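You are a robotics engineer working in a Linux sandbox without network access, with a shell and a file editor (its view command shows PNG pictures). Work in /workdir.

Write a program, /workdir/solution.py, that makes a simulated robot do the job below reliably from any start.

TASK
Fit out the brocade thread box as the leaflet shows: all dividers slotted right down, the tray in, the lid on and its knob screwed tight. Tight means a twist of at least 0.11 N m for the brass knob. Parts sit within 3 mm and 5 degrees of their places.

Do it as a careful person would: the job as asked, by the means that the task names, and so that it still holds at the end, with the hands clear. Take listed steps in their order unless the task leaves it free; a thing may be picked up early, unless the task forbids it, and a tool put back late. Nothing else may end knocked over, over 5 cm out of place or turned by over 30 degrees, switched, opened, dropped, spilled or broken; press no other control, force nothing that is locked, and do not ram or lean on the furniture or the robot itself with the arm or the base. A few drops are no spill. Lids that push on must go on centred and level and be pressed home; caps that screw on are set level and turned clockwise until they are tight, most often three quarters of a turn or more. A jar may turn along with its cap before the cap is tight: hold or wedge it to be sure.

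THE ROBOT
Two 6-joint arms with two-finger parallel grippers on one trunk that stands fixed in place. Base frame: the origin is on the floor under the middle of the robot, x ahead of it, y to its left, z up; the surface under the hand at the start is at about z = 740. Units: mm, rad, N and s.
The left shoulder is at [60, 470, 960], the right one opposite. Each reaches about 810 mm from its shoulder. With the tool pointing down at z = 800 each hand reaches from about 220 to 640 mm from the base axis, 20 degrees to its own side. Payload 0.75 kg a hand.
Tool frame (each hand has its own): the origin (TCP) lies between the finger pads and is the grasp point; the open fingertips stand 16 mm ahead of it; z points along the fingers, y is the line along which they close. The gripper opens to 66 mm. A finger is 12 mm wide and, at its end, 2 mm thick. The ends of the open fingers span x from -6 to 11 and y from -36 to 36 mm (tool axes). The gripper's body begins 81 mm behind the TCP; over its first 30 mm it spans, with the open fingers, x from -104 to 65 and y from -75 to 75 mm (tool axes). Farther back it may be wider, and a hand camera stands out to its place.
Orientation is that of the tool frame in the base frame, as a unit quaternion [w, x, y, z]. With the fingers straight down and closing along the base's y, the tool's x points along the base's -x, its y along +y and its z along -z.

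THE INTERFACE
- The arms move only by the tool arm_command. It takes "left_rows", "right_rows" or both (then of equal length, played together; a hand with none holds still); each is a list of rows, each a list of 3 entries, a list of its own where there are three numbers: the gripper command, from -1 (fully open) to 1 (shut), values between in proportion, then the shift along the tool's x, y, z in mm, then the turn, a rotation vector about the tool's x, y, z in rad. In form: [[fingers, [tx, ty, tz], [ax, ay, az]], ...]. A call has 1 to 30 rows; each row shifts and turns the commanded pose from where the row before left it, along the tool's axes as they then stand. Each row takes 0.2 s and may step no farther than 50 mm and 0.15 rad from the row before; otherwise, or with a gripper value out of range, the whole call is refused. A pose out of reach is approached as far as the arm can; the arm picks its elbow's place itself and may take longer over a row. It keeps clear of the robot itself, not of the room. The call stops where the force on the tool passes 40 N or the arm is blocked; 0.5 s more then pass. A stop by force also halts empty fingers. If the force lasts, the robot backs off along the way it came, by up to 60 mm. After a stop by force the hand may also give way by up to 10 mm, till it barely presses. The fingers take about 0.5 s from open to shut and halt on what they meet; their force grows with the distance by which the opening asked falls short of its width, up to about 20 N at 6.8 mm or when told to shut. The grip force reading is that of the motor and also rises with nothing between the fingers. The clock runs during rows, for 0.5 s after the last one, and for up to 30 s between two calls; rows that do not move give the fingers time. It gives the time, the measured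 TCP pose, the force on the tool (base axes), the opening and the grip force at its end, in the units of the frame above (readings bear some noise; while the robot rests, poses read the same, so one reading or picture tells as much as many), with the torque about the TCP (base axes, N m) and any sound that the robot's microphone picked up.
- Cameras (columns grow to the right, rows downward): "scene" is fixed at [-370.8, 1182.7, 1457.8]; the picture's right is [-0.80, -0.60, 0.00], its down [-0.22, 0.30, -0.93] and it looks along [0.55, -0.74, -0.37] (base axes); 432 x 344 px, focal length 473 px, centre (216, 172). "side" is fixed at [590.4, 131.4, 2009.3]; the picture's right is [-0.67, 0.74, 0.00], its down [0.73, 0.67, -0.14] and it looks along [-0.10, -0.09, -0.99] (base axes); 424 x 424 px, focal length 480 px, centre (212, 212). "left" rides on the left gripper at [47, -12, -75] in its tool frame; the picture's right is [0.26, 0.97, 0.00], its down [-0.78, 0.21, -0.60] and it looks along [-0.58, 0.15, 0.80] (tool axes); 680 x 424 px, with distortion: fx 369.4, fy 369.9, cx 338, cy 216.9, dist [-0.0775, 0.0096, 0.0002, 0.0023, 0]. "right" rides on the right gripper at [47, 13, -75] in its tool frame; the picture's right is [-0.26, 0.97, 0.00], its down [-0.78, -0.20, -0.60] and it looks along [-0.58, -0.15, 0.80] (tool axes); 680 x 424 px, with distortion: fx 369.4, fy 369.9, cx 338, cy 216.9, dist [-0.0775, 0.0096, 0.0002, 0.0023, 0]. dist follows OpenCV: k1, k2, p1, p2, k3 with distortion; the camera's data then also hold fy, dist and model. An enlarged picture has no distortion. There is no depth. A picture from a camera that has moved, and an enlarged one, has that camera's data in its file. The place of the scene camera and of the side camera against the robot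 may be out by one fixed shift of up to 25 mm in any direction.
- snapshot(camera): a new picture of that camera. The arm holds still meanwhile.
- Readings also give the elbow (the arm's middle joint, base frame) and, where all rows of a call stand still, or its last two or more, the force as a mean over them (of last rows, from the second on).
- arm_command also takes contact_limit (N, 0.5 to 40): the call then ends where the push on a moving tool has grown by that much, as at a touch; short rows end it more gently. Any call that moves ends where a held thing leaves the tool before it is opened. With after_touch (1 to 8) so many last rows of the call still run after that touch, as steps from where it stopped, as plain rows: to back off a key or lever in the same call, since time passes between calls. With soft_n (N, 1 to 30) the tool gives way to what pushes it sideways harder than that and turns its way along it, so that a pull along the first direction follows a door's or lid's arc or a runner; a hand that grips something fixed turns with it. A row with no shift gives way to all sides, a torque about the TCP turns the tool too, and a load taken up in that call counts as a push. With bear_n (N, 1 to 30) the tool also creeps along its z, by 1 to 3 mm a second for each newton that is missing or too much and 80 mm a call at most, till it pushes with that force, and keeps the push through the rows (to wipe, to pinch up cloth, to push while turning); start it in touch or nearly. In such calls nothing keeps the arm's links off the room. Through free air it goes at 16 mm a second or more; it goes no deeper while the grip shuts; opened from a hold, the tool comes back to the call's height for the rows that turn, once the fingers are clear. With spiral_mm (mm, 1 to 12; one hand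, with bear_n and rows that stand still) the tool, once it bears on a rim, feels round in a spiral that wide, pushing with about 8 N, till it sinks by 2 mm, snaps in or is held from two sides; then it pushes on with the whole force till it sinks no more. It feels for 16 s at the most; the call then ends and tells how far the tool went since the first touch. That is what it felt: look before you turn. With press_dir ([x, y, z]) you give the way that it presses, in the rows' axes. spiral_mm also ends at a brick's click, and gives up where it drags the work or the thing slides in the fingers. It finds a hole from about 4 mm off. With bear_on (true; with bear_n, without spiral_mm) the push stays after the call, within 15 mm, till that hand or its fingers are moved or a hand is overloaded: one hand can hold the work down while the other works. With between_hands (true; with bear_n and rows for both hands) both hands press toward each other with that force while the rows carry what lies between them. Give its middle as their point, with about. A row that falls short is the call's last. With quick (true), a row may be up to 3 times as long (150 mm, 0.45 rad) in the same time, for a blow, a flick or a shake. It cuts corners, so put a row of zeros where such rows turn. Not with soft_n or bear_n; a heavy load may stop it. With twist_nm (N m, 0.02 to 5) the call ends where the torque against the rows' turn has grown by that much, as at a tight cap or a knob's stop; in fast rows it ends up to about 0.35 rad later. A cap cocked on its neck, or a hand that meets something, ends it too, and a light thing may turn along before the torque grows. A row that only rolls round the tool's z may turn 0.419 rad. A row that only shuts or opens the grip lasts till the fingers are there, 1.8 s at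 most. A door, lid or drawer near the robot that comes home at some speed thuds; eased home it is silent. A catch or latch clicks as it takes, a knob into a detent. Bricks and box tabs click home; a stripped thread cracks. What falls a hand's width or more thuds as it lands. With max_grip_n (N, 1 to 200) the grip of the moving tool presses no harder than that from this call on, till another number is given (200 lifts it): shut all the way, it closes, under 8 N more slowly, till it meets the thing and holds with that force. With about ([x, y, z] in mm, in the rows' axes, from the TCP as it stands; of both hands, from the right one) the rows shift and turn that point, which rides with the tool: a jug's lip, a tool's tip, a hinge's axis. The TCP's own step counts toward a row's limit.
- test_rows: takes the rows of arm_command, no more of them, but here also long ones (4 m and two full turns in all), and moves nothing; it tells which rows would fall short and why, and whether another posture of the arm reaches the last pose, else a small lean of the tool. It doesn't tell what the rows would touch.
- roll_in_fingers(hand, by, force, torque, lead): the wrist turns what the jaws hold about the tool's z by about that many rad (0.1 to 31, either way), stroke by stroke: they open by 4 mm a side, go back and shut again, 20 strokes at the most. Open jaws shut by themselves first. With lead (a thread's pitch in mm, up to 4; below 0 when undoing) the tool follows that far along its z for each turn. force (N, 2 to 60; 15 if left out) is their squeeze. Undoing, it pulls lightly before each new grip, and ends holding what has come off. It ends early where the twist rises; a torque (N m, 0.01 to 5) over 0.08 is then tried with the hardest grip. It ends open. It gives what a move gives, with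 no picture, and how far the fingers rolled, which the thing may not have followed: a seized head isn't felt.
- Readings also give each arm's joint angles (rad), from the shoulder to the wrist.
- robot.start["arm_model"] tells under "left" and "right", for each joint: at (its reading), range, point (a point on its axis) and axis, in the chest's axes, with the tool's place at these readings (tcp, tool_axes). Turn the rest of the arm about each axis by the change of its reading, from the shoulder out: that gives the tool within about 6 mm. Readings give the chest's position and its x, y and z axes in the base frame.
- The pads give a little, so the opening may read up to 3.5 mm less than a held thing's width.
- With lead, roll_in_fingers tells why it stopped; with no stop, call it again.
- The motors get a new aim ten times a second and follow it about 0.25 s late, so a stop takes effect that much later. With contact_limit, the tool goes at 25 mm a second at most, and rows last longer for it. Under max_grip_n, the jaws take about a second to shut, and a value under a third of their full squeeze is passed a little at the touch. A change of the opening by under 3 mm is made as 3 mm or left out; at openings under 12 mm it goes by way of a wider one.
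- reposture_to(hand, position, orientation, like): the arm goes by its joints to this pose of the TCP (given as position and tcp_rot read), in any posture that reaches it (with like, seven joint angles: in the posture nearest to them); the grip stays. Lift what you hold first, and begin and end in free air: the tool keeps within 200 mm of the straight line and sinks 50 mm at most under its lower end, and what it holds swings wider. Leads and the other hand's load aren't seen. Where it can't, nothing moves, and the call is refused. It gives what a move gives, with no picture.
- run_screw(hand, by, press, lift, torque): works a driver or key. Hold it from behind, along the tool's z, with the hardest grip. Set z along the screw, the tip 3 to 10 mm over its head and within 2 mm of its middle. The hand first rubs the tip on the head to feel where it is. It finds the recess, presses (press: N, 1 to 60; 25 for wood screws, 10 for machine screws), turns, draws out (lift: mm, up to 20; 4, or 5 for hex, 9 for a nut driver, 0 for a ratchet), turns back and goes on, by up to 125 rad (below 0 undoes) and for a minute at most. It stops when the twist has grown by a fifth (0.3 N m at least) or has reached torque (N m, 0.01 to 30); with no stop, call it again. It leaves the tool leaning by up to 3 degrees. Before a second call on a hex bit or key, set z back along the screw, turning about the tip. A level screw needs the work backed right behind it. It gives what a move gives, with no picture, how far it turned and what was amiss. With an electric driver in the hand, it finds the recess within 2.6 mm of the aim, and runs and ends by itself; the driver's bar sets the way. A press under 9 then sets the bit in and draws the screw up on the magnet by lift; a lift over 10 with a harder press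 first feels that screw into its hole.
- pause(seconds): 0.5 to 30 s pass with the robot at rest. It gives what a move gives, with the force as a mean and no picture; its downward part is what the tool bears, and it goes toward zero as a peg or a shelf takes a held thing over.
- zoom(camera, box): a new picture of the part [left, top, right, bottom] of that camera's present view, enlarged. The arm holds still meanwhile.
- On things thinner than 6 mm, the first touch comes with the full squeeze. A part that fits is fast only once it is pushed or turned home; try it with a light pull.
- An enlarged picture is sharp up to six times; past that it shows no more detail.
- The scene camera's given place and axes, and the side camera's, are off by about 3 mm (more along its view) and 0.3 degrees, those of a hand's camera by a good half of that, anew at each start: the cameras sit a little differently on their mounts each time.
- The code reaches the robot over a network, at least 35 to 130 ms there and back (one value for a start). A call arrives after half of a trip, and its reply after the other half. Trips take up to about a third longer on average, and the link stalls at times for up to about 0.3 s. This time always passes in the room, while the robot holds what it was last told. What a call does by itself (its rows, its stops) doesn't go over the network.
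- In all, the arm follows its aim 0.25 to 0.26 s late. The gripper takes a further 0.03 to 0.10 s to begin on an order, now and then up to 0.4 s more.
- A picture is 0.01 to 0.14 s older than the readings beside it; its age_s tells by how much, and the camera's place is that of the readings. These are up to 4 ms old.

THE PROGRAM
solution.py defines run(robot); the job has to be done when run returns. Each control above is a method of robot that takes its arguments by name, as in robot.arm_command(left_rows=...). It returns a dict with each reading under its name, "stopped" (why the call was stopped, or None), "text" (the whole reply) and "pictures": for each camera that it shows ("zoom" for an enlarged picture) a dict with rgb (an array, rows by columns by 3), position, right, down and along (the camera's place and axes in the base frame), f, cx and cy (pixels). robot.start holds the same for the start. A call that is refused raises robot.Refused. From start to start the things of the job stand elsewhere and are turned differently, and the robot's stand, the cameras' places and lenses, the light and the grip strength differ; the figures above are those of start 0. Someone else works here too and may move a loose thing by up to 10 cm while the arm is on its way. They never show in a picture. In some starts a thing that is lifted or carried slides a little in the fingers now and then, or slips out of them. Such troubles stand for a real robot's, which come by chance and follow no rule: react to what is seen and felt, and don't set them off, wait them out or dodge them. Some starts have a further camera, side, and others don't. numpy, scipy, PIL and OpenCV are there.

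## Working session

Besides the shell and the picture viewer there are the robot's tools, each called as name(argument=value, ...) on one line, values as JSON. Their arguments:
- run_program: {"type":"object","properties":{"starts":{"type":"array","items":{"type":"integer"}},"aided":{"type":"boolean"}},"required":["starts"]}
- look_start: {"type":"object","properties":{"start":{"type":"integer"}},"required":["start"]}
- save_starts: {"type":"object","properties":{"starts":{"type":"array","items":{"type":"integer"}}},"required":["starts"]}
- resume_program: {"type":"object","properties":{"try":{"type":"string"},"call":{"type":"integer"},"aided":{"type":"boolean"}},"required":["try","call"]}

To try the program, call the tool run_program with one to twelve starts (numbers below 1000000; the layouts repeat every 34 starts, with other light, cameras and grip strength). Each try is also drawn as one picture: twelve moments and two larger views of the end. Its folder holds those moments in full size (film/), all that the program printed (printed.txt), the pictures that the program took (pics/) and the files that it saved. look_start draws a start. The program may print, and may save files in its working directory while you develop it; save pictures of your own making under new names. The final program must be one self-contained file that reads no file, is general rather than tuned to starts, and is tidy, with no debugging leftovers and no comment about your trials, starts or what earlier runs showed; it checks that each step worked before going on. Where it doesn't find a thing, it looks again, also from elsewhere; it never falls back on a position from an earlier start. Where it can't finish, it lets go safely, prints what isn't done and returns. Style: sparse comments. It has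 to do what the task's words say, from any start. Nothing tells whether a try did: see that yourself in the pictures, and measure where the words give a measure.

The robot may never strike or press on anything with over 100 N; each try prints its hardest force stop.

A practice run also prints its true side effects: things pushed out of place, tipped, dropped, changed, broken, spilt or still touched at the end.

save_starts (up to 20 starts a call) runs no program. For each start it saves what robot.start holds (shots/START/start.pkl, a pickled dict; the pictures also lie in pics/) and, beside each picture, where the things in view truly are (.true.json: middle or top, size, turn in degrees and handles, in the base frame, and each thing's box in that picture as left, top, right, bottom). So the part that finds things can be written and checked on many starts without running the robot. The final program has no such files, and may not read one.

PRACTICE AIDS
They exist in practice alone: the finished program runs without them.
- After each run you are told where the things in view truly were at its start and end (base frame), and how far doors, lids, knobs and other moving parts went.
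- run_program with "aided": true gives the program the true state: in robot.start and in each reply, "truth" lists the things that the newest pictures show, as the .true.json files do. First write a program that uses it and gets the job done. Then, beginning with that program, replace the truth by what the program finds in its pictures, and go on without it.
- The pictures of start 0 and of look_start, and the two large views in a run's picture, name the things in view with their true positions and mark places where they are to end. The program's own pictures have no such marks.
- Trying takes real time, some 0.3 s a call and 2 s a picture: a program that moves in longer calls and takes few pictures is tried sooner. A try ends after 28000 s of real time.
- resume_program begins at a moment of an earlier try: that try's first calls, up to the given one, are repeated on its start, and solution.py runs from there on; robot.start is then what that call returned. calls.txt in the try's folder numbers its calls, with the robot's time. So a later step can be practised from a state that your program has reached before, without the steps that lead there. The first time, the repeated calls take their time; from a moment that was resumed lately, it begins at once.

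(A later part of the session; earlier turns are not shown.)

```bash
cd /workdir && ls && wc -l src/*.py && cat src/g_job.py
```

```text
__pycache__
begin.py
exp.py
exp2.py
exp3.py
exp4.py
exp5.py
exp6.py
exp7.py
exp8.py
exp9.py
exp_close.py
exp_drop.py
exp_fin.py
exp_jerk.py
exp_knob.py
exp_low.py
exp_rec.py
exp_slip.py
final_a.py
lib0.py
mk.sh
mkfinal.sh
pics
runs
shots
solution.py
src
src_v1
src_v2
src_v3
src_v4
src_v5
src_v6
src_v7
src_v8
src_v9
src_v9_keep
start0
tail.py
tools
   113 src/a_geom.py
   186 src/b_shapes.py
   281 src/c_vision.py
   293 src/d_arm.py
   335 src/e_cell.py
   523 src/f_hands.py
   397 src/g_job.py
  2128 total


# ---------------------------------------------------------------- the job

# The near end of the rack's outer rail, by which the board is drawn, and the radius at which its friction acts.
STUB, DRAG_RADIUS = np.array([RAILS_AT[0], -156., 3.]), 235.
# The room that the hands need between the box and other things.
ROOM = {'long': 22., 'cross': 22., 'low': 22., 'tray': 12., 'lid': 12., 'knob': 38., 'rack': 10.}


class Job(Hands):
    """Brings the work within reach and fits the parts."""

    def __init__(self, robot):
        super().__init__(robot)
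        self.parts, self.drawn = [], []

    def base_of(self, part):
        return {'low': self.tray, 'knob': self.lid}.get(part.kind, self.box)

    def seats_in_box(self, part):
        """The poses that a part may have in the finished box."""
        base, seat = self.base_of(part), SEATS[part.kind][self.of_kind(part.kind).index(part)]
        return turns_of(part.kind, seat if base is self.box else SEATS[base.kind][0] @ seat)

    def efforts(self, kind, starts, ends, upright=False):
        """What it costs to take a part from a start to one of the ends, by [start,] arm, end and grasp."""
        grasps, costs = grasps_of(kind, upright)
        return np.stack([costs + arm.strain(starts[..., None, None, :, :] @ grasps, 30)
                         + arm.strain(ends[..., None, :, :] @ grasps, HOLDS[kind][4]) for arm in self.arms], -3)

    def barred(self, part, upright=False):
        """For each grasp, infinite if the hand would meet another thing on its way there, else zero."""
        _, depth, width, _, _ = HOLDS[part.hold]
        points = np.vstack([apply(t.T, t.shape.points) for t in self.things if t is not part and t.carrier is not part
                            and not (part.hold in DIVIDERS and t.kind in (*DIVIDERS, 'rack') and not t.done)])
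        if part is not self.lid:
            points = np.vstack([points, apply(self.lid.T, (LID[2] + STUD) * UP)])
        points = points[np.linalg.norm(points - part.p, axis=1) < 260]
        return np.array([np.inf if clashes(T, width + 14, points) or clashes(raised(T, depth + 40), OPEN, points) else 0
                         for T in part.T @ grasps_of(part.hold, upright)[0]])

    def choose(self, part, ends, upright=False):
        """The best arm, grasp and end for taking a part to one of the ends, or None."""
        costs = self.efforts(part.hold, part.T, ends, upright) + self.barred(part, upright)
        grasps = grasps_of(part.hold, upright)[0]
        for index in np.argsort(costs, axis=None)[:np.isfinite(costs).sum()]:
            a, end, g = np.unravel_index(index, costs.shape)
            arm, T, U = self.arms[a], part.T @ grasps[g], ends[end] @ grasps[g]
            if arm.can(T, U, *[arm.drawn_in(raised(V, 130)) for V in (T, U)]):
                log('=====', part.kind, arm.name, 'cost %.1f' % costs[a, end, g], 'lean %.0f' % (180 - tilt_of(grasps[g])))  #dev
                return arm, grasps[g], end
        return None

    def board_path(self, shift):
        """The poses that the rack goes through when its stub is drawn by that shift."""
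        path, n = [self.rack.T], int(np.linalg.norm(shift) / 40) + 1
        for _ in range(n):
            stub = apply(path[-1], STUB)
            r = stub - apply(path[-1], np.r_[BOARD.mean(0), STUB[2]])
            turn = np.cross(r, shift / n) / (DRAG_RADIUS ** 2 + r @ r)
            path.append(pose(shift / n) @ about(stub, turn) @ path[-1])
        return path

    def pick_cost(self, M):
        """How ill the parts would lie for the arms after a displacement M."""
        total = 0
        for part in self.parts:
            grasps, costs = grasps_of(part.hold)
            total += min((costs + arm.strain(M @ part.T @ grasps, 30)).min() for arm in self.arms)
        return total

    def draw_board(self):
        """Draws the board nearer if the parts on it are too far out."""
        home, shifts = self.rack.T, grid((-160, -40), (-15, 101), 20)
        paths = [(np.linalg.norm(shift) / 4 + 25, self.board_path(shift)) for shift in shifts]
        paths.sort(key=lambda o: o[0] + self.pick_cost(o[1][-1] @ inv(home)))
        options = []
        for cost, path in [(0, [home])] + paths:
            self.rack.put(path[-1])
            if np.isfinite(self.pick_cost(np.eye(4))):
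                options.append((cost + self.box_places()[0][0], path))
            if sum(np.isfinite(o[0]) for o in options) > 4:
                break
        self.rack.put(home)
        cost, path = min(options, key=lambda o: o[0], default=(0, [home]))
        log('draw', cost, [round(o[0]) for o in options if np.isfinite(o[0])], show(path[-1] @ inv(path[0])), apply(path[-1], STUB) - apply(path[0], STUB))  #dev
        if len(path) > 1:
            self.drawn = path
            self.move_board(path[1:])
            on_board = self.box.rel
            self.locate(self.box)
            self.rack.put(self.box.T @ inv(on_board))
            self.box.rel = on_board

    def move_board(self, path):
        grasp = pinch(STUB, np.pi / 2, 0)
        arm = self.nearer(self.rack.p)
        self.park(arm.mate)
        view = self.survey(arm, apply(self.rack.T, (0, -80, 0)), 0, 330)
        found = self.measure(view, self.rack, (3., 1.), (1., .3))
        if found.good(.45, 40):
            grasp = inv(self.rack.T) @ self.grounded(view, self.rack, found.T) @ grasp
        self.drag(arm, self.rack, grasp, RAIL[0], path)

    def locate(self, thing):
        """Measures a standing thing that has been moved."""
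        view = self.survey(self.nearer(thing.p), thing.p, 0, 400)
        found = self.measure(view, thing, (8., 4.), tries=4)
        if found.good(*SEARCH[thing.kind][3:5]):
            thing.put(self.grounded(view, thing, found.T))
        else:
            self.find(thing, [view])

    def fitting_costs(self, places):
        """What it costs to fit all parts with the box at each of these places."""
        total = np.zeros(len(places))
        for part in self.parts:
            open_ = np.isfinite(total)
            ends, upright = places[open_, None] @ self.seats_in_box(part), part is self.knob
            costs = self.efforts(part.hold, part.T, ends, upright).min((1, 2, 3))
            if part is self.knob:
                grasps = grasps_of('knob', True)[0]
                costs = np.min([costs] + [arm.strain(ends[:, :1] @ grasps, 30).min(1) + 30 for arm in self.arms], 0)
            total[open_] += costs
        return total

    def box_places(self):
        """The places that the box can be slid to, with their costs, best first; None stands for where it is."""
        box = self.box
        options = [(self.fitting_costs(box.T[None])[0], None)]
        shifts = grid((-260, -200), (30, 200), 12)
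        shifts = shifts[self.inside(box.p + shifts) > 45]
        for turn in np.radians([-24, -12, 0, 12, 24]):
            free, knob_free = np.ones((2, len(shifts)), bool)
            for share in (.25, .5, .75, 1):
                ghost = Thing('box', box.T @ turned((0, 0, 0), turn * share))
                for thing in self.things:
                    if thing is not box:
                        mask = knob_free if thing is self.knob else free
                        mask &= gap(ghost, thing, share * shifts) > (ROOM[thing.kind] if share == 1 else 6)
            places = shifted(ghost.T, shifts[free])
            costs = self.fitting_costs(places) + 20 + 20 * ~knob_free[free] + np.linalg.norm(shifts[free], axis=1) / 25
            options += zip(costs + abs(turn) * 12 + np.maximum(70 - self.inside(places[:, :3, 3]), 0) / 4, places)
        return sorted(options, key=lambda o: o[0])

    def wall_hold(self, to):
        """The best arm and grasp on a wall for sliding the box to that pose, or None."""
        way, options = unit(offset(self.box.T, to)[:3]), []
        for yaw, side, shift, lean in product(np.arange(4) * np.pi / 2, (1, -1), (0, -20, -40), (10, 22, 34)):
            along, out = rot([0, 0, yaw]).T[:2]
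            point = side * out * (BOX - WALL) / 2 + shift * along + (BOX[2] - 18) * UP
            grasp = pinch(point, yaw, lean)
            for arm in self.arms:
                cost = arm.strain(np.array([self.box.T, to]) @ grasp, 26).sum() + abs(np.cross(point, way)[2]) + lean / 2
                options += [(cost, arm, grasp)] if np.isfinite(cost) else []
        options.sort(key=lambda o: o[0])
        return next(((arm, grasp) for _, arm, grasp in options if arm.can(self.box.T @ grasp, to @ grasp)), None)

    def slide_box(self):
        """Slides the box to where both arms reach it; false if it is there already."""
        for cost, to in self.box_places():
            log('box place', cost, None if to is None else show(to))  #dev
            if not np.isfinite(cost):
                raise Trouble('there is no place for the box from which all parts are within reach')
            if to is None:
                return False
            if self.wall_hold(to):
                break
        knob, ghosts = self.knob, [Thing('box', between(self.box.T, to, s)) for s in np.linspace(0, 1, 7)]
        for hops in range(4):
            clear = min(gap(ghost, knob) for ghost in ghosts) > 5 and gap(ghosts[-1], knob) > ROOM['knob'] - 8
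            handy = np.isfinite(self.efforts('knob', knob.T, to @ self.seats_in_box(knob), True)).any()
            if clear and (handy or hops > 1):
                arm, grasp = self.wall_hold(to)
                self.park(arm.mate)
                self.drag(arm, self.box, grasp, WALL, [to])
                self.locate(self.box)
                return True
            self.retry(knob, lambda: self.set_aside(knob, ghosts))
        raise Trouble('the knob stays in the way of the box')

    def set_aside(self, part, boxes):
        """Moves a part to a spot clear of the boxes from which it can be fitted to the last, or toward such a spot."""
        spots = grid((200, -600), (820, 560), 15, self.floor)
        spots = spots[self.inside(spots) > (27 if part is self.knob else 45)]
        others = [t for t in self.things if t is not part and not t.done] + [self.rest]
        seats, upright = boxes[-1].T @ self.seats_in_box(part), part is self.knob
        fittings = seats[:, None] @ grasps_of(part.hold, upright)[0]
        fitters = [arm for arm in self.arms if np.isfinite(arm.strain(fittings, 30)).any()]
        options, barred, (grasps, leans) = [], self.barred(part), grasps_of(part.hold)
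        for turn in np.arange(8) * np.pi / 4:
            ghost = Thing(part.kind, turned((0, 0, 0), turn))
            room = np.min([gap(ghost, t, spots) - (25 if t is self.box else 0) for t in others], 0)
            free, places, room = spots[room > 12], shifted(ghost.T, spots[room > 12]), room[room > 12]
            later = self.efforts(part.hold, places, seats, upright).min((1, 2, 3))
            margin = np.min([gap(ghost, box, free) for box in boxes] + [gap(ghost, boxes[-1], free) - 25], 0)
            later[margin < 15] = np.inf
            later += np.maximum(40 - margin, 0) / 2
            for arm in fitters:
                leeway = gap(ghost, self.box, free + 90 * unit((arm.shoulder - free) * [1, 1, 0]))
                relay = 60 + (leans + arm.strain(places[:, None] @ grasps, 30)).min(1)
                later = np.where(leeway > 45, np.minimum(later, relay), later)
            costs = (self.efforts(part.hold, part.T, places) + barred).min((0, 2)) + later
            options += zip(costs + np.maximum(40 - room, 0) / 2, places)
        for cost, T in sorted(options, key=lambda o: o[0])[:40]:
            way = np.isfinite(cost) and self.choose(part, T[None])
            if way:
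                log('aside', cost, show(T))  #dev
                self.park(way[0].mate)
                self.take(way[0], part, way[1])
                self.set_down(way[0], part, T)
                return True
        raise Trouble(f'the {part.kind} is out of reach')

    def retry(self, part, attempt):
        """Repeats an attempt till it works, and looks for the part again whenever it was lost."""
        for _ in range(6):
            try:
                if attempt():
                    return
            except Lost as lost:
                log('LOST', lost)  #dev
                print(f'Looking for the {part.kind} again: {lost}.')
                self.recover(part)
        raise Trouble(f'the {part.kind} could not be fitted')

    def recover(self, part):
        if part.carrier is not self.rack:
            part.attach(self.rack)
        for arm in self.arms:
            if arm.T[2, 3] < CLEAR - 20:
                arm.grip(HOLDS[part.hold][2] + 14)
                self.leave(arm)
            arm.width = OPEN
        if part.kind in DIVIDERS:
            part.hold = part.kind
            self.find_fallen(part)
        else:
            part.resting = True
            self.find(part)

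    def take_lying(self, arm, card, grasp):
        """Lifts a lying divider by its edges and takes it back from the other hand by that grasp.

        If the fingers have no room beside it, it is only pushed clear, and the result is false."""
        card.hold, lying = card.kind + BY_EDGES, card.T
        grasps, costs = grasps_of(card.hold)
        costs = costs + arm.strain(lying @ grasps, 30) + np.where((lying @ grasps)[:, 2, 2] < -.75, 0, np.inf)
        for shift in sorted(grid((-28, -28), (29, 29), 7), key=np.linalg.norm):
            card.put(pose(shift) @ lying)
            free = costs + self.barred(card)
            if np.isfinite(free).any():
                break
        else:
            raise Trouble(f'a fallen {card.kind} divider cannot be reached')
        card.put(lying)
        log('lying', shift, free.min(), grasps[free.argmin()][:3, 3])  #dev
        self.park(arm.mate)
        if shift.any():
            self.push(arm, card, shift + 4 * unit(shift), lying @ grasps[costs.argmin()])
            self.recover(card)
            return False
        self.take(arm, card, grasps[free.argmin()])
        self.hand_over(card, end_grasp(card.kind))
        self.hand_over(card, grasp)
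        return True

    def fit_part(self, part):
        base = self.base_of(part)
        taken = [t.p for t in self.of_kind(part.kind) if t.done and t is not part]
        free = [s for s in SEATS[part.kind] if all(np.linalg.norm(apply(base.T, s[:3, 3]) - p) > 15 for p in taken)]
        # The seats farthest from the watching hand come first, so that no divider hides the next.
        watcher = self.nearer(part.p).mate.shoulder
        seats = turns_of(part.kind, max(free, key=lambda s: np.linalg.norm(apply(base.T, s[:3, 3]) - watcher)))
        lying = part.kind in DIVIDERS and part.T[2, 2] < .85
        way = self.choose(Thing(part.kind, level(part.T)) if lying else part, base.T @ seats, part is self.knob)
        if way is None:
            if part.kind in DIVIDERS or part is self.lid:
                raise Trouble(f'the {part.kind} is out of reach')
            return not self.set_aside(part, [self.box])
        arm, grasp, i = way
        if lying and not self.take_lying(arm, part, grasp):
            return False
        if part is self.knob:
            self.park(arm.mate)
        else:
            self.watch(arm.mate)
        if not lying:
            self.take(arm, part, grasp)
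        place = {'tray': self.lower_in, 'lid': self.put_lid, 'knob': self.screw_on}.get(part.kind, self.slot_in)
        try:
            place(arm, part, base, seats[i])
        except Slipped:
            if part is self.knob or np.linalg.norm((part.p - apply(base.T, seats[i][:3, 3]))[:2]) > 15:
                raise
            self.let_go(arm, part, base, seats[i])
            self.leave(arm)
        part.done = part is self.knob or (self.lid_seated() if part is self.lid else self.seated(arm, part, seats[i]))
        return part.done

    def seated(self, arm, part, seat):
        """Looks whether a divider or the tray is right down: with the other hand's camera and, in doubt, with its own."""
        near, wide = spread([1, 1, 3], [1, 1, 2]), spread([3, 3, 12], [7, 7, 3])
        for eye, own in ((arm.mate, near), (arm, near), (arm, wide)):
            if eye is arm:
                self.survey(arm, self.box.p, 0, 330)
            part.rel = seat
            seen = self.sight(eye, part.carrier, part, own)
            miss = apply(inv(seat) @ part.rel, part.shape.corners) - part.shape.corners
            log('SEATED?', part.kind, seen, miss.min(0), miss.max(0))  #dev
            if seen and (miss < 3.5).all() and (miss > [-3.5, -3.5, -6]).all():
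                part.rel = seat
                return True
            if seen and eye is arm:
                return False
        raise Lost(f'the {part.kind} is not in its seat')

    def lid_seated(self):
        """Looks from both sides whether all corners of the lid are down."""
        box, lid = self.box, self.lid
        if lid.carrier is not box:
            return False
        seat = min(turns_of('lid', SEATS['lid'][0]), key=lambda s: abs(wrap(yaw_of(s) - yaw_of(lid.rel))))
        seen, places = [], []
        for eye in sorted(self.arms, key=lambda arm: arm is not self.watched):
            self.park(eye.mate)
            self.watch(eye, 50, 18)
            lid.rel = seat
            if self.sight(eye, box, lid, spread([1, 1, 3], [1.5, 1.5, .5])):
                seen.append(lid.rel)
            places.append(level(box.T, BOX[2]))
        box.put(between(*places, .5))
        if not seen:
            raise Lost('the lid is not on the box')
        heights = [(apply(T, lid.shape.corners) - apply(seat, lid.shape.corners))[:, 2].max() for T in seen]
        log('LID?', np.round(heights, 1), show(places[0]), show(places[1]))  #dev
        lid.done = np.mean(heights) < 4.3
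        lid.rel = seat if lid.done else between(seen[0], seen[-1], .5)
        return lid.done

    def work(self):
        self.look_around()
        self.parts = [t for kind in SEATS for t in self.of_kind(kind)]
        checkpoint(self, 'looked')  #dev
        self.arrange()

    def arrange(self):
        self.draw_board()
        for _ in range(3):
            if not self.slide_box():
                break
        if np.linalg.norm(self.box.p - self.places[0][:3, 3]) > 60:
            self.calibrate()
        self.finish()

    def finish(self):
        for part in self.parts:
            if not part.done:
                checkpoint(self, part.kind)  #dev
                self.retry(part, lambda: self.fit_part(part))
        self.lid.hold, self.lid.done = 'lid by knob', False
        self.retry(self.lid, lambda: self.lid_seated() or self.fit_part(self.lid))
        checkpoint(self, 'end')  #dev

    def free_hand(self, arm):
        for part in self.things:
            if part.carrier is arm and arm.load:
                self.set_down(arm, part, part.origin)
        if arm.T[2, 3] < CLEAR - 20:
            arm.grip(min(arm.opening + 11, OPEN))
            self.leave(arm)

    def tidy_up(self):
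        """Lets go of everything, pushes the board back and takes the hands away."""
        steps = [(self.free_hand, arm) for arm in self.arms]
        if self.drawn:
            steps.append((self.move_board, self.drawn[-2::-1]))
        for step, argument in steps + [(self.park, arm) for arm in self.arms]:
            try:
                step(argument)
            except Exception as trouble:
                log('TIDY', trouble)  #dev
                print('While tidying up:', trouble)


def run(robot):
    job = Job(robot)
    try:
        job.work()
    except Exception as trouble:
        log(_tb.format_exc())  #dev
        print('Stopped:', trouble)
    job.tidy_up()
    leans(job, 'tidied')  #dev
    left = [part.kind for part in job.parts if not part.done] if job.parts else list(SEATS)
    print('Not fitted: ' + ', '.join(left) if left else 'All parts are fitted and the knob is tight.')
```

```bash
cd /workdir && cat src/f_hands.py
```

```text
# ---------------------------------------------------------------- handling

IN_HAND = spread([2., 1., 2.], [1., 3., 1.])
STEADY = spread([.8, .5, .8], [.5, 1.5, .4])
SLID = spread([5., 1., 5.], [1., 8., 2.])
LEANING = carried(spread(0., [4., 0., 0.]), pose((0, 0, -RAIL[2] / 2)))
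# Where a hand looks from, against its grasp, before it takes a divider from the other.
PEEKS = np.array([about((0, 0, TIPS), (.45, 0, 0)) @ pose((80, 0, -180)), backed(pose(), 55)])
BY_EDGES = ' by edges'
# For each part: the height of what is pinched, how deep the fingers take it, its width between them,
# the most that they may lean, and how far over its seat it has to pass.
HOLDS = {'long': (40., 30., CARD, 36, 88.), 'cross': (40., 30., CARD, 21, 88.), 'low': (22., 12., CARD, 27, 45.),
         'tray': (SPINE_TOP, 18., CARD, 36, 48.), 'lid': (LID[2] + STUD, 9., 6., 45, 22.),
         'knob': (KNOB[1], 12., KNOB[0], 36, 26.), 'lid by knob': (LID[2] + KNOB[1], 11., KNOB[0], 36, 22.),
         **{kind + BY_EDGES: (height, height, height, 24, 0.) for kind, (_, height, _, _) in DIVIDERS.items()}}
# For each divider: the height in its base at which it enters its slots, and how askew it passes the box's rim.
ENTRIES = {'long': (LEDGE - .5, 14.), 'cross': (FLOOR + 19.5, 17.), 'low': (TRAY_FLOOR + 13.5, 0.)}
SEATS = {'long': [pose((0, y, FLOOR)) for y in LONG_AT], 'cross': [turned((x, 0, FLOOR), np.pi / 2) for x in CROSS_AT],
         'tray': [pose((0, 0, LEDGE))], 'low': [turned((x, 0, TRAY_FLOOR), np.pi / 2) for x in CROSS_AT],
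         'lid': [pose((0, 0, BOX[2] - PLUG))], 'knob': [pose((0, 0, LID[2]))]}
# Twists in N m: the first is enough if the fingers then slip, the second is aimed at.
FIRM, TIGHT = .13, .2


def pinch(point, yaw, lean, middle=3.):
    """The tool's pose with the middle of its fingertips at that point; lean is in degrees."""
    return pose(point, pointing(yaw, np.radians(lean))) @ pose((-middle, 0, -TIPS))


def turns_of(kind, seat):
    n = 8 if kind == 'knob' else 2
    return np.array([seat @ turned((0, 0, 0), 2 * np.pi * i / n) for i in range(n)])


def edge_grasps(kind):
    """Ways to take a lying divider by its edges, from either face, and what each costs."""
    length, height, _, _ = DIVIDERS[kind]
    ways = list(product((0, length / 2 - 11, 11 - length / 2), (1, -1), (0, np.pi), (0, 8, 16, 24)))
    grasps = [pose((x, 0, height / 2), rot([face * np.pi / 2, 0, 0])) @ pinch(-5 * UP, yaw, lean) for x, face, yaw, lean in ways]
    return np.array(grasps), np.array([abs(x) / 10 + lean / 4 for x, _, _, lean in ways])


def end_grasp(kind):
    """A pinch on a divider's end, along its length."""
    length, height, _, _ = DIVIDERS[kind]
    return pose((length / 2 - 20, 0, height / 2), rot([0, np.pi / 2, 0])) @ pinch((0, 0, 0), np.pi, 0)


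@cache
def grasps_of(kind, upright=False):
    """Ways to pinch a part, in its own frame, and what each costs."""
    if kind.endswith(BY_EDGES):
        return edge_grasps(kind.removesuffix(BY_EDGES))
    top, depth, _, most, _ = HOLDS[kind]
    turns, step = (2, 3) if kind in DIVIDERS or kind == 'tray' else (24, 9)
    grasps, costs = [], []
    for yaw, lean in product(np.arange(turns) * 2 * np.pi / turns, [0] if upright else range(0, most + 1, step)):
        a = np.radians(lean)
        point = rot([0, 0, yaw]) @ [depth / 2 * np.tan(a), 0, top - depth + 6 * np.sin(a)]
        grasps.append(pinch(point, yaw, lean, 0. if kind == 'knob' else 3.))
        costs.append((lean - (0 if kind == 'knob' else 9)) ** 2 / 25)
    return np.array(grasps), np.array(costs)


def clashes(T, width, points, margin=5.):
    """Whether a hand at T, open that wide, would meet any of the points."""
    blocks = GRIPPER + [[[-margin, -margin - width / 2, -margin], [margin, margin + width / 2, 0]]]
    P = apply(inv(T), points)[:, None]
    return ((P > blocks[:, 0]) & (P < blocks[:, 1])).all(2).any()


class Hands(Cell):
    """Picking up, lining up and setting down."""

    def watch(self, eye, height=80., lower=0.):
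        """Brings the idle hand's camera to where it sees the box and what is held over it."""
        target = self.box.p + height * UP
        for azimuth, elevation in ((52, 42), (62, 42), (42, 42), (72, 45), (62, 34), (52, 52), (80, 36)):
            T = eye.viewpoint(target, -eye.side * np.radians(azimuth), np.radians(elevation - lower), 400)
            if eye.can(T):
                if np.linalg.norm(eye.T[:3, 3] - T[:3, 3]) > 25:
                    self.rise(eye)
                    eye.travel(T)
                    eye.glide(T)
                    self.watched = None
                return
        raise Trouble('there is no place to watch the box from')

    def approach(self, arm, T):
        """Goes to T, or as near it as the arm reaches, from high enough to pass over everything."""
        self.rise(arm)
        heights = (CLEAR - T[2, 3], 0) if T[2, 3] < CLEAR - 25 else (0,)
        arm.travel(*[arm.drawn_in(raised(T, z)) for z in heights])

    def leave(self, arm):
        arm.glide(arm.drawn_in(raised(arm.tool(arm.goal), 45), 0), 12, 0, 0)
        arm.width = OPEN
        self.rise(arm)

    def check(self, arm, part, mm, deg):
        """Measures a part from where the hand is."""
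        view = arm.look(part.corners())
        found = self.measure(view, part, self.looseness(part, mm, deg), (.8, .15))
        if not found.good(.45, 12):
            raise Lost(f'the {part.kind} is not where it was')
        part.put(self.grounded(view, part, found.T) if part.resting else found.T)

    def looseness(self, part, mm, deg):
        if not part.resting:
            return spread(mm, 2 * deg)
        return spread([mm, mm, .4], [.15, .15, deg]) + LEANING * (part.kind in DIVIDERS)

    def take(self, arm, part, grasp):
        _, depth, width, _, _ = HOLDS[part.hold]
        way = yaw_of(part.T @ grasp) + np.pi
        if part.kind in DIVIDERS:
            way += np.sign(wrap(arm.bearing(part.p) - way)) * np.radians(50)
        elif part.kind != 'tray':
            way = arm.bearing(part.p)
        distance = 330 if part.kind in ('tray', 'lid') else 270
        views = [arm.drawn_in(arm.viewpoint(part.p + 15 * UP, w, np.radians(55), distance)) for w in (way, arm.bearing(part.p))]
        self.approach(arm, next((T for T in views if arm.can(T)), views[-1]))
        self.check(arm, part, 4., 2.)
        self.approach(arm, raised(part.T @ grasp, depth + 40))
        self.check(arm, part, *((2., .7) if part.kind == 'lid' else (.7, .3)))
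        T, part.origin = part.T @ grasp, part.T
        arm.grip(width + 14)
        free = arm.settle(raised(T, depth + 5)) and arm.settle(T, 6, (1.5, 1.5, 1.5, 1, 1, 1), 4)
        if not free and arm.T[2, 3] > T[2, 3] + 5:
            raise Lost(f'something is in the way over the {part.kind}')
        log('at grasp', showd(offset(T, arm.T)))  #dev
        if part.kind == 'tray':
            found = self.measure(arm.look(), part, (1., .5), (1., .3))
            if found.shown > 25 and found.score < .3:
                raise Lost('the tray has moved')
        arm.grip(0, gentle=part.hold.endswith(BY_EDGES))
        log('shut', arm.opening, arm.force)  #dev
        self.take_hold(arm, part)
        arm.glide(raised(T, 20), 4, rest=4)
        log('lift', arm.opening, showd(offset(raised(T, 20), arm.T)), arm.force)  #dev
        self.rise(arm)

    def take_hold(self, arm, part):
        """Notes that the shut fingers hold a part, which they have drawn to the middle between them."""
        top, depth, width, _, _ = HOLDS[part.hold]
        if not arm.holds(width):
            raise Lost(f'the fingers missed the {part.kind}')
        part.attach(arm)
        part.rel = pose((0, -apply(part.rel, (0, 0, top - depth / 2))[1], 0)) @ part.rel
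        part.resting, arm.load = False, width

    def meet(self, card, grasp):
        """Holds a divider out to the other hand, which is to take it by that grasp; either end may count as its front."""
        giver, taker = card.carrier, card.carrier.mate
        ways = product((300, 380, 460), (-60, 0, 60), (1060, 1130, 1200), (-.5, 0, .5), (.5, .8, 1.1), np.arange(12) * np.pi / 6)
        gives = np.array([pose(p, pointing(giver.bearing(p) + yaw, lean) @ rot([0, 0, roll])) for *p, yaw, lean, roll in ways])
        rels = turns_of(card.kind, card.rel)
        steps = rels @ grasp
        takes = gives[:, None] @ steps
        apart = np.linalg.norm(steps[:, :3, 3] - 120 * (steps[:, :3, 2] - UP), axis=1)
        costs = giver.unease(gives)[:, None] + taker.unease(takes) + 2 * (apart.max() - apart)
        for index in np.argsort(costs, axis=None)[:np.isfinite(costs).sum()]:
            i, g = np.unravel_index(index, costs.shape)
            if giver.can(gives[i], backed(gives[i], 120)) and taker.can(takes[i, g], *takes[i, g] @ PEEKS):
                log('meeting', costs[i, g], apart, g, gives[i][:3, 3], gives[i][:3, 2], takes[i, g][:3, 2], giver.joints(gives[i]), taker.joints(takes[i, g]))  #dev
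                card.rel = rels[g]
                self.park(taker)
                giver.travel(gives[i])
                giver.settle(gives[i])
                return
        raise Trouble('the hands have no place to meet')

    def hand_over(self, card, grasp):
        """Passes a divider to the other hand, which pinches its faces."""
        giver, taker = card.carrier, card.carrier.mate
        self.meet(card, grasp)
        taker.travel(card.T @ grasp @ PEEKS[0])
        for _ in range(3):
            for peek, own in zip(PEEKS, (spread(4., 2.), spread([.5, 1.5, .5], .7))):
                taker.glide(card.T @ grasp @ peek, 15)
                found = self.measure(taker.look(card.corners()), card, own, (.3, .1), 4)
                if found.good(.45, 20):
                    card.put(found.T)
            T = card.T @ grasp
            truly(self, card, 'offered')  #dev
            taker.grip(CARD + 22)
            taker.settle(backed(T, 40), 8)
            taker.settle(T, 6)
            taker.grip(0)
            log('passed', taker.opening, showd(offset(T, taker.T)), taker.force, giver.force)  #dev
            if taker.holds(CARD):
                giver.grip(giver.load + 16)
                card.hold = card.kind
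                card.origin = raised(card.T, self.box.p[2] + BOX[2] - card.corners()[:, 2].min())
                self.take_hold(taker, card)
                truly(self, card, 'taken')  #dev
                giver.glide(backed(giver.tool(giver.goal), 110), 12, 0, 0)
                giver.width = OPEN
                return self.park(giver)
            taker.grip(OPEN)
            taker.glide(backed(T, 55))
        raise Trouble(f'the {taker.name} hand could not take a divider over')

    def let_go(self, arm, part, base, seat):
        arm.grip(HOLDS[part.hold][2] + 11)
        part.carrier, part.rel = base, seat

    def sight(self, eye, base, part=None, own=IN_HAND):
        """Measures the box, the base in it and a part, all in one picture."""
        view = eye.look(np.vstack([self.box.corners(), (part or base).corners()]))
        for spreads in ((2.5, 1.5), (7., 4.)):
            found = self.measure(view, self.box, spreads, (.3, .08) if self.watched is eye else (1., .3))
            if found.good(.55, 40):
                self.box.put(found.T)
                self.watched = eye
                break
        if base is self.tray:
            found = self.measure(view, base, (.7, .3), (.1, .03))
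            if found.good(.5, 60):
                base.put(found.T)
        if part is None:
            return True
        if part.carrier in self.arms:
            pads = pose((0, 0, -10)) @ part.rel
            found = self.measure(view, part, carried(own, pads), (.3, .1))
            if not found.good(.6, 25):
                slid = self.measure(view, part, carried(SLID, pads), (.3, .1), 4)
                found = slid if slid.score > found.score + .1 else found
        else:
            found = self.measure(view, part, own, (.3, .1))
        if found.good(.45, 25):
            part.put(found.T)
        return found.good(.45, 25)

    def bring(self, part, T, pace=5., within=(1., 1., 2., .6, .6, .4), tries=2):
        """Settles the hand so that the part in it is at T."""
        return part.carrier.settle(T @ inv(part.rel), pace, within, tries, T)

    def slot_in(self, arm, card, base, seat):
        """Lines a divider up at the mouths of its slots and lets it slide down them."""
        entry, skew = ENTRIES[card.kind]
        skew *= np.sign(wrap(arm.bearing(base.p) - yaw_of(base.T @ seat @ inv(card.rel)) - np.pi))
        rim = self.box.p[2] + BOX[2] - base.p[2]

        def at(z, yaw=0., aside=0.):
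            return base.T @ raised(seat, z - seat[2, 3]) @ turned((0, aside, 0), np.radians(yaw))

        def tell(s):  #dev
            log(s, showd(offset(base.T @ seat, card.T)), arm.force, arm.opening)  #dev
        self.approach(arm, at(rim + 50, skew) @ inv(card.rel))
        self.bring(card, at(rim + 12, skew), 10, (2, 2, 3, 1, 1, 1))
        self.sight(arm.mate, base, card)
        tell('hover')  #dev
        if skew:
            self.bring(card, at(rim + 4, skew), tries=1)
            self.bring(card, at(LEDGE + 6, skew))
            self.bring(card, at(LEDGE + 6), 8, tries=1)
            self.sight(arm.mate, base, card, STEADY)
            tell('square seen')  #dev
        for aside in (0, 0, 2, -2, 3.5, -3.5):
            self.bring(card, at(entry + 4, 0, aside), within=(1, .8, 2, 1, 1, .4))
            self.bring(card, at(entry, 0, aside), within=(1, .7, 1.8, 1, 1, .4), tries=6)
            tell('in')  #dev
            hold = inv(card.rel)
            if self.drop(arm, card, base, seat, aside):
                if card.kind == 'low':
                    self.straighten(arm, card, hold)
                return self.leave(arm)
            card.put(at(entry + 1, 0, aside))
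            self.take_hold(arm, card)
            self.sight(arm.mate, base, card, SLID)
            tell('held again')  #dev
        self.let_go(arm, card, base, inv(base.T) @ card.T)
        self.leave(arm)

    def drop(self, arm, card, base, seat, aside):
        """Lets a divider go and feels whether it has gone down; if not, the fingers end shut on it."""
        hold = inv(card.rel)
        # With the fingertips 5 mm over where the card's top belongs, they shut on nothing once it is down.
        depth = HOLDS[card.kind][0] - apply(hold, [(-3, 0, TIPS), (9, 0, TIPS)])[:, 2].min()
        over = base.T @ seat @ pose((0, aside, depth + 5))
        self.let_go(arm, card, base, seat)
        for again in range(3):
            if again:
                arm.glide(raised(arm.tool(arm.goal), -4), 2, rest=4)
                arm.grip(CARD + 11)
            if again or card.kind != 'long':
                arm.settle(over @ hold, 5, (2, .7, 1.8, 1, 1, .4), 4, over)
            arm.grip(0)
            log('feel', arm.opening, showd(offset(over, arm.T @ inv(hold))))  #dev
            if arm.opening < 1:
                return True
        return False

    def straighten(self, arm, card, hold):
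        """Pinches a low divider beside the tray's spine, as it can lean in its slot."""
        T = card.T @ pose((22 * np.sign(hold[0, 0]), 0, 0)) @ hold
        arm.grip(CARD + 11)
        arm.glide(raised(T, HOLDS['low'][1] + 5), 6, rest=0)
        arm.settle(raised(T, 1), 4, (2.5, .6, 2, 1, 1, 1), 4, card.T)
        arm.grip(0)
        log('straighten', arm.opening, showd(offset(card.T, arm.T @ inv(T) @ card.T)), arm.force)  #dev
        arm.grip(CARD + 11)

    def lower_in(self, arm, tray, box, seat):
        """Sets the tray into the box: one corner first, then level along each of the two walls there."""
        half, dip = TRAY[:2] / 2, 9.
        signs = np.sign(apply(inv(box.T), arm.shoulder)[:2])
        corner = seat[:3, :3].T @ np.r_[signs * half, 0]
        tilt = np.array([-signs[1] / half[1], signs[0] / half[0], 0]) * (dip + 6) / 2

        def at(z, gaps, shares):
            place = np.r_[signs * (BOX[:2] / 2 - WALL - gaps), z]
            return box.T @ pose(place, rot(tilt * np.r_[shares, 0]) @ seat[:3, :3]) @ pose(-corner)

        def tell(s):  #dev
            log(s, showd(offset(box.T @ seat, tray.T)), arm.force, arm.opening)  #dev
        self.hover(arm, tray, at(BOX[2] + 40, 1, (0, 0)))
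        tell('hover')  #dev
        push = 2.
        for _ in range(5):
            self.bring(tray, at(BOX[2] + 6, 5, (1, 1)), 8)
            self.sight(arm.mate, box, tray, STEADY)
            self.bring(tray, at(BOX[2] - dip, 5, (1, 1)), 4, (1.2, 1.2, 1.5, .6, .6, .3), 5)
            tell('dipped')  #dev
            for gaps, shares in (((5, -1), (1, 1)), ((5, -push - .5), (0, 1)), ((-1, -push), (0, 1)), ((-3, -push), (0, 0))):
                self.bring(tray, at(BOX[2] - dip, np.array(gaps), shares), 1.5, (1.5, 1.5, 2, 1, 1, 1))
            self.sight(arm.mate, box, tray)
            tell('level seen')  #dev
            # A long side that has stayed as high as the rim rides on it.
            near, far = apply(inv(box.T) @ tray.T, np.outer([1, -1], corner * [0, 1, 0]))[:, 2]
            log('sides', push, round(near, 1), round(far, 1))  #dev
            if max(near, far) < BOX[2] - 3.5:
                break
            push += 1.2 if far > near else -1.6
            self.bring(tray, at(BOX[2] + 8, 1, (0, 0)), 4, tries=1)
        self.bring(tray, box.T @ raised(seat, 4), 4, tries=1)
        tell('down')  #dev
        self.let_go(arm, tray, box, seat)
        self.leave(arm)

    def hover(self, arm, part, T):
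        """Shows a part to the other hand's camera, high over the box."""
        self.approach(arm, T @ inv(part.rel))
        arm.settle(arm.tool(arm.goal), tries=1)
        self.sight(arm.mate, self.box, part)

    def put_lid(self, arm, lid, box, seat):
        """Rests the lid on the rim with one corner dipped in, and rubs it toward that corner and back till it drops."""
        inward = np.r_[np.sign(apply(inv(box.T), arm.shoulder)[:2]), 0]
        tilt = rot(np.r_[-inward[1] / TRAY[1], inward[0] / TRAY[0], 0] * 9)
        # The dark lid shows its edges only well clear of the dark box.
        self.hover(arm, lid, box.T @ raised(seat, 105))
        self.bring(lid, box.T @ pose(-4 * inward + (BOX[2] + 14) * UP, tilt @ seat[:3, :3]), 8, (1.2, 1.2, 2, .8, .8, .4), 4)
        arm.rub(3.)
        log('down', showd(offset(box.T @ seat, lid.T)), arm.force, arm.opening)  #dev
        for share in (3.5, -3, 0):
            arm.rub(3., (apply(box.T, share * inward) - lid.p) * [1, 1, 0], 12)
            log('rub', showd(offset(box.T @ seat, lid.T)), arm.force, arm.opening)  #dev
        self.let_go(arm, lid, box, seat)
        self.leave(arm)

    def over_lid(self, arm, p):
        """The upright pose, at the wrist's present angle, in which the hand holds a knob that stands at p."""
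        return pinch(p + NECK * UP, yaw_of(arm.tool(arm.goal)) + np.pi, 0, 0.)

    def true_up(self, arm, knob, lid):
        """Stands the knob on the lid and pinches it crosswise, which leaves it upright and in the middle of the hand."""
        spot = apply(lid.T, LID[2] * UP) + 36 * unit((arm.shoulder - lid.p) * [1, 1, 0])
        arm.wind(0.)
        T = self.over_lid(arm, spot)
        arm.settle(raised(T, 24), 10, (2, 2, 3, 1, 1, 2), 2)
        arm.settle(raised(T, 7), 6, (1, 1, 1.5, .5, .5, 2))
        arm.glide(raised(T, -4), 1.5)
        tell(self, arm, 'stood')  #dev
        for angle in (0., np.pi / 2):
            self.let_go(arm, knob, lid, inv(lid.T) @ turned(np.r_[knob.p[:2], spot[2]], 0))
            arm.wind(angle)
            arm.settle(self.over_lid(arm, knob.p), 3, (.7, .7, 1, .5, .5, 2), 4)
            arm.grip(0)
            log('pinch', arm.opening, showd(offset(self.over_lid(arm, knob.p), arm.T)))  #dev
            self.take_hold(arm, knob)
        arm.glide(raised(arm.T, 25), 5, 0, 0)

    def find_stud(self, arm, lid, deg=1.):
        """Measures the lid with the hand's own camera, at four angles of the wrist."""
        arm.settle(arm.drawn_in(self.over_lid(arm, lid.p + 90 * UP), 0), 10, (2, 2, 3, 1, 1, 2), 2)
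        views = []
        for angle in (2.4, .8, -.8, -2.4):
            arm.wind(angle)
            views.append(arm.look())
        found = self.measure(views[0], lid, (2.5, deg), (1., .2), 4, more=views[1:])
        if found.good(.35, 40):
            self.box.put(turned(np.r_[found.T[:2, 3], lid.p[2]], yaw_of(found.T)) @ inv(lid.rel))

    def tug(self, arm, knob, lid, lift):
        """Lifts the knob a little and tells from the lid's pattern what share of that way the lid has stayed behind."""
        before = arm.look()
        z0 = arm.T[2, 3]  #dev
        arm.glide(raised(arm.T, lift), 1.5)
        after = arm.look()
        a, b = (view.smooth.mean(2).astype(np.uint8) for view in (before, after))
        mask = 1 - cv2.dilate(before.hidden, np.ones((25, 25), np.uint8))
        cv2.circle(mask, np.int32(after.project(apply(knob.T, 12 * UP))).tolist(), 90, 0, -1)
        spots = cv2.goodFeaturesToTrack(a, 200, .05, 8, mask=mask)
        if spots is None:
            return 1.
        spots = spots[:, 0]
        P = before.on_plane(spots, lid.p[2] + LID[2])
        flow, due = cv2.calcOpticalFlowPyrLK(a, b, spots, None)[0] - spots, after.project(P) - spots
        on_lid = (np.abs(apply(inv(lid.T), P)[:, :2]) < LID[:2] / 2 - 5).all(1)
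        shares = ((flow * due).sum(1) / (due * due).sum(1))[on_lid]
        log('tug', len(shares), 'lift %.1f' % (arm.T[2, 3] - z0), np.percentile(shares, [10, 50, 90]), arm.force)  #dev
        return np.median(shares) if len(shares) else 1.

    def start_thread(self, arm, knob, lid):
        """Lowers the knob over the stud and turns it, till a light pull shows that the thread has caught."""
        for attempt in range(14):
            if attempt % 2 == 0:
                self.true_up(arm, knob, lid)
                self.find_stud(arm, lid)
            aside = rot([0, 0, 2.4 * attempt]) @ [1.2 * (attempt > 2), 0, LID[2]]
            T = self.over_lid(arm, apply(lid.T, aside))
            T = pose(apply(T, (0, 0, TIPS + NECK)) - apply(T, knob.rel[:3, 3])) @ T
            arm.settle(raised(T, STUD + 12), 6, (.7, .7, 1.5, .5, .5, 2))
            arm.settle(raised(T, STUD + 4), 2, (.4, .4, 1.5, .5, .5, 2), 6)
            tell(self, arm, 'over')  #dev
            arm.glide(raised(T, 3), 1.5, rest=4)
            tell(self, arm, 'down')  #dev
            T = about(apply(T, knob.rel[:3, 3]), -1.6 * UP) @ T
            arm.glide(raised(T, 3), 14, rest=4)
            tell(self, arm, 'turned')  #dev
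            behind = self.tug(arm, knob, lid, 6)
            if .25 < behind < .85:
                behind = self.tug(arm, knob, lid, 4)
            if behind < .5:
                arm.glide(raised(T, 5), 1.5)
                return
            arm.glide(raised(T, STUD + 12), 4, rest=2)
        raise Trouble('the knob does not start on its stud')

    def screw_on(self, arm, knob, lid, seat):
        """Sets the knob on its stud, runs it down in strokes and tightens it."""
        self.approach(arm, lid.T @ raised(seat, 45) @ inv(knob.rel))
        self.start_thread(arm, knob, lid)
        tell(self, arm, 'caught'); leans(self, 'caught')  #dev
        p = np.r_[knob.p[:2], lid.p[2] + LID[2] + 1]
        self.let_go(arm, knob, lid, seat)
        for _ in range(12):
            self.rewind(arm, p)
            arm.grip(0)
            if not arm.holds(KNOB[0]):
                raise Lost('the knob has come off its stud')
            snug = arm.roll(2 * WRIST, .3, 3., twist_nm=.06)
            log('stroke', bool(snug), arm.opening, arm.twist, arm.force, np.round(arm.T[:3, 3] - p, 1))  #dev
            arm.grip(KNOB[0] + 11)
            if snug and self.tighten(arm, p):
                # The box may have turned along with the knob.
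                self.find_stud(arm, lid, 5.)
                return self.leave(arm)
        raise Lost('the knob does not get tight')

    def rewind(self, arm, p):
        """Turns the open hand back about the knob at p."""
        arm.wind(-WRIST)
        arm.settle(self.over_lid(arm, p), 5, (1, 1, 1.5, .5, .5, 2), 5)

    def tighten(self, arm, p):
        """Turns a snug knob in small steps; true if the twist has risen far enough over that of the empty hand."""
        self.rewind(arm, p)
        idle = []
        for _ in range(3):
            arm.roll(.1)
            idle.append(arm.twist)
        arm.grip(0)
        twists, tight = [], False
        while len(twists) < 24 and not tight:
            arm.roll(.05, sink=.3 if twists else 4.)
            twists.append(arm.twist - max(np.median(idle), .02))
            tight = sum(t > TIGHT for t in twists) > 1 or sum(t > FIRM for t in twists) > 5
        log('tighten', idle, np.round(twists, 2))  #dev
        arm.grip(KNOB[0] + 11)
        return tight

    def set_down(self, arm, part, T):
        """Stands a part on the board at T."""
        self.approach(arm, raised(T, 40) @ inv(part.rel))
        self.bring(part, raised(T, 8), 8, (2, 2, 2, 1, 1, 2))
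        arm.rub(2.)
        self.let_go(arm, part, self.rack, inv(self.rack.T) @ turned(np.r_[part.p[:2], T[2, 3]], yaw_of(part.T)))
        part.resting = True
        self.leave(arm)

    def push(self, arm, card, shift, T):
        """Slides a lying divider by that shift, with the shut fingertips on the middle of its face; T turns the hand."""
        T = pose(card.middle + CARD / 2 * UP - apply(T, (3, 0, TIPS))) @ T
        self.approach(arm, raised(T, 50))
        arm.grip(0)
        arm.settle(raised(T, 5), 6)
        arm.rub(3.)
        arm.rub(3., shift, 12)
        self.leave(arm)

    def drag(self, arm, thing, grasp, width, path):
        """Pinches a wall or a rail of that width and slides the thing through the poses of the path."""
        T = thing.T @ grasp
        self.approach(arm, raised(T, 45))
        arm.grip(width + 17)
        if not (arm.settle(raised(T, 24)) and arm.settle(T, 6, (1.5, 1.5, 1.5, 1, 1, 1))):
            raise Trouble(f'something is in the way over the {thing.kind}')
        arm.grip(0)
        log('pinched', thing.kind, arm.opening, showd(offset(T, arm.T)), arm.force)  #dev
        if arm.opening > 1:
            hold = inv(arm.T) @ thing.T
            for U in path:
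                arm.glide(raised(U @ inv(hold), -1), 6, rest=4 if U is path[-1] else 0)
            T = arm.T @ hold
            log('dragged', show(T), 'aim', show(path[-1]), arm.opening, arm.force)  #dev
            thing.put(turned(np.r_[T[:2, 3], thing.p[2]], yaw_of(T)))
        arm.grip(width + 17)
        self.leave(arm)
```

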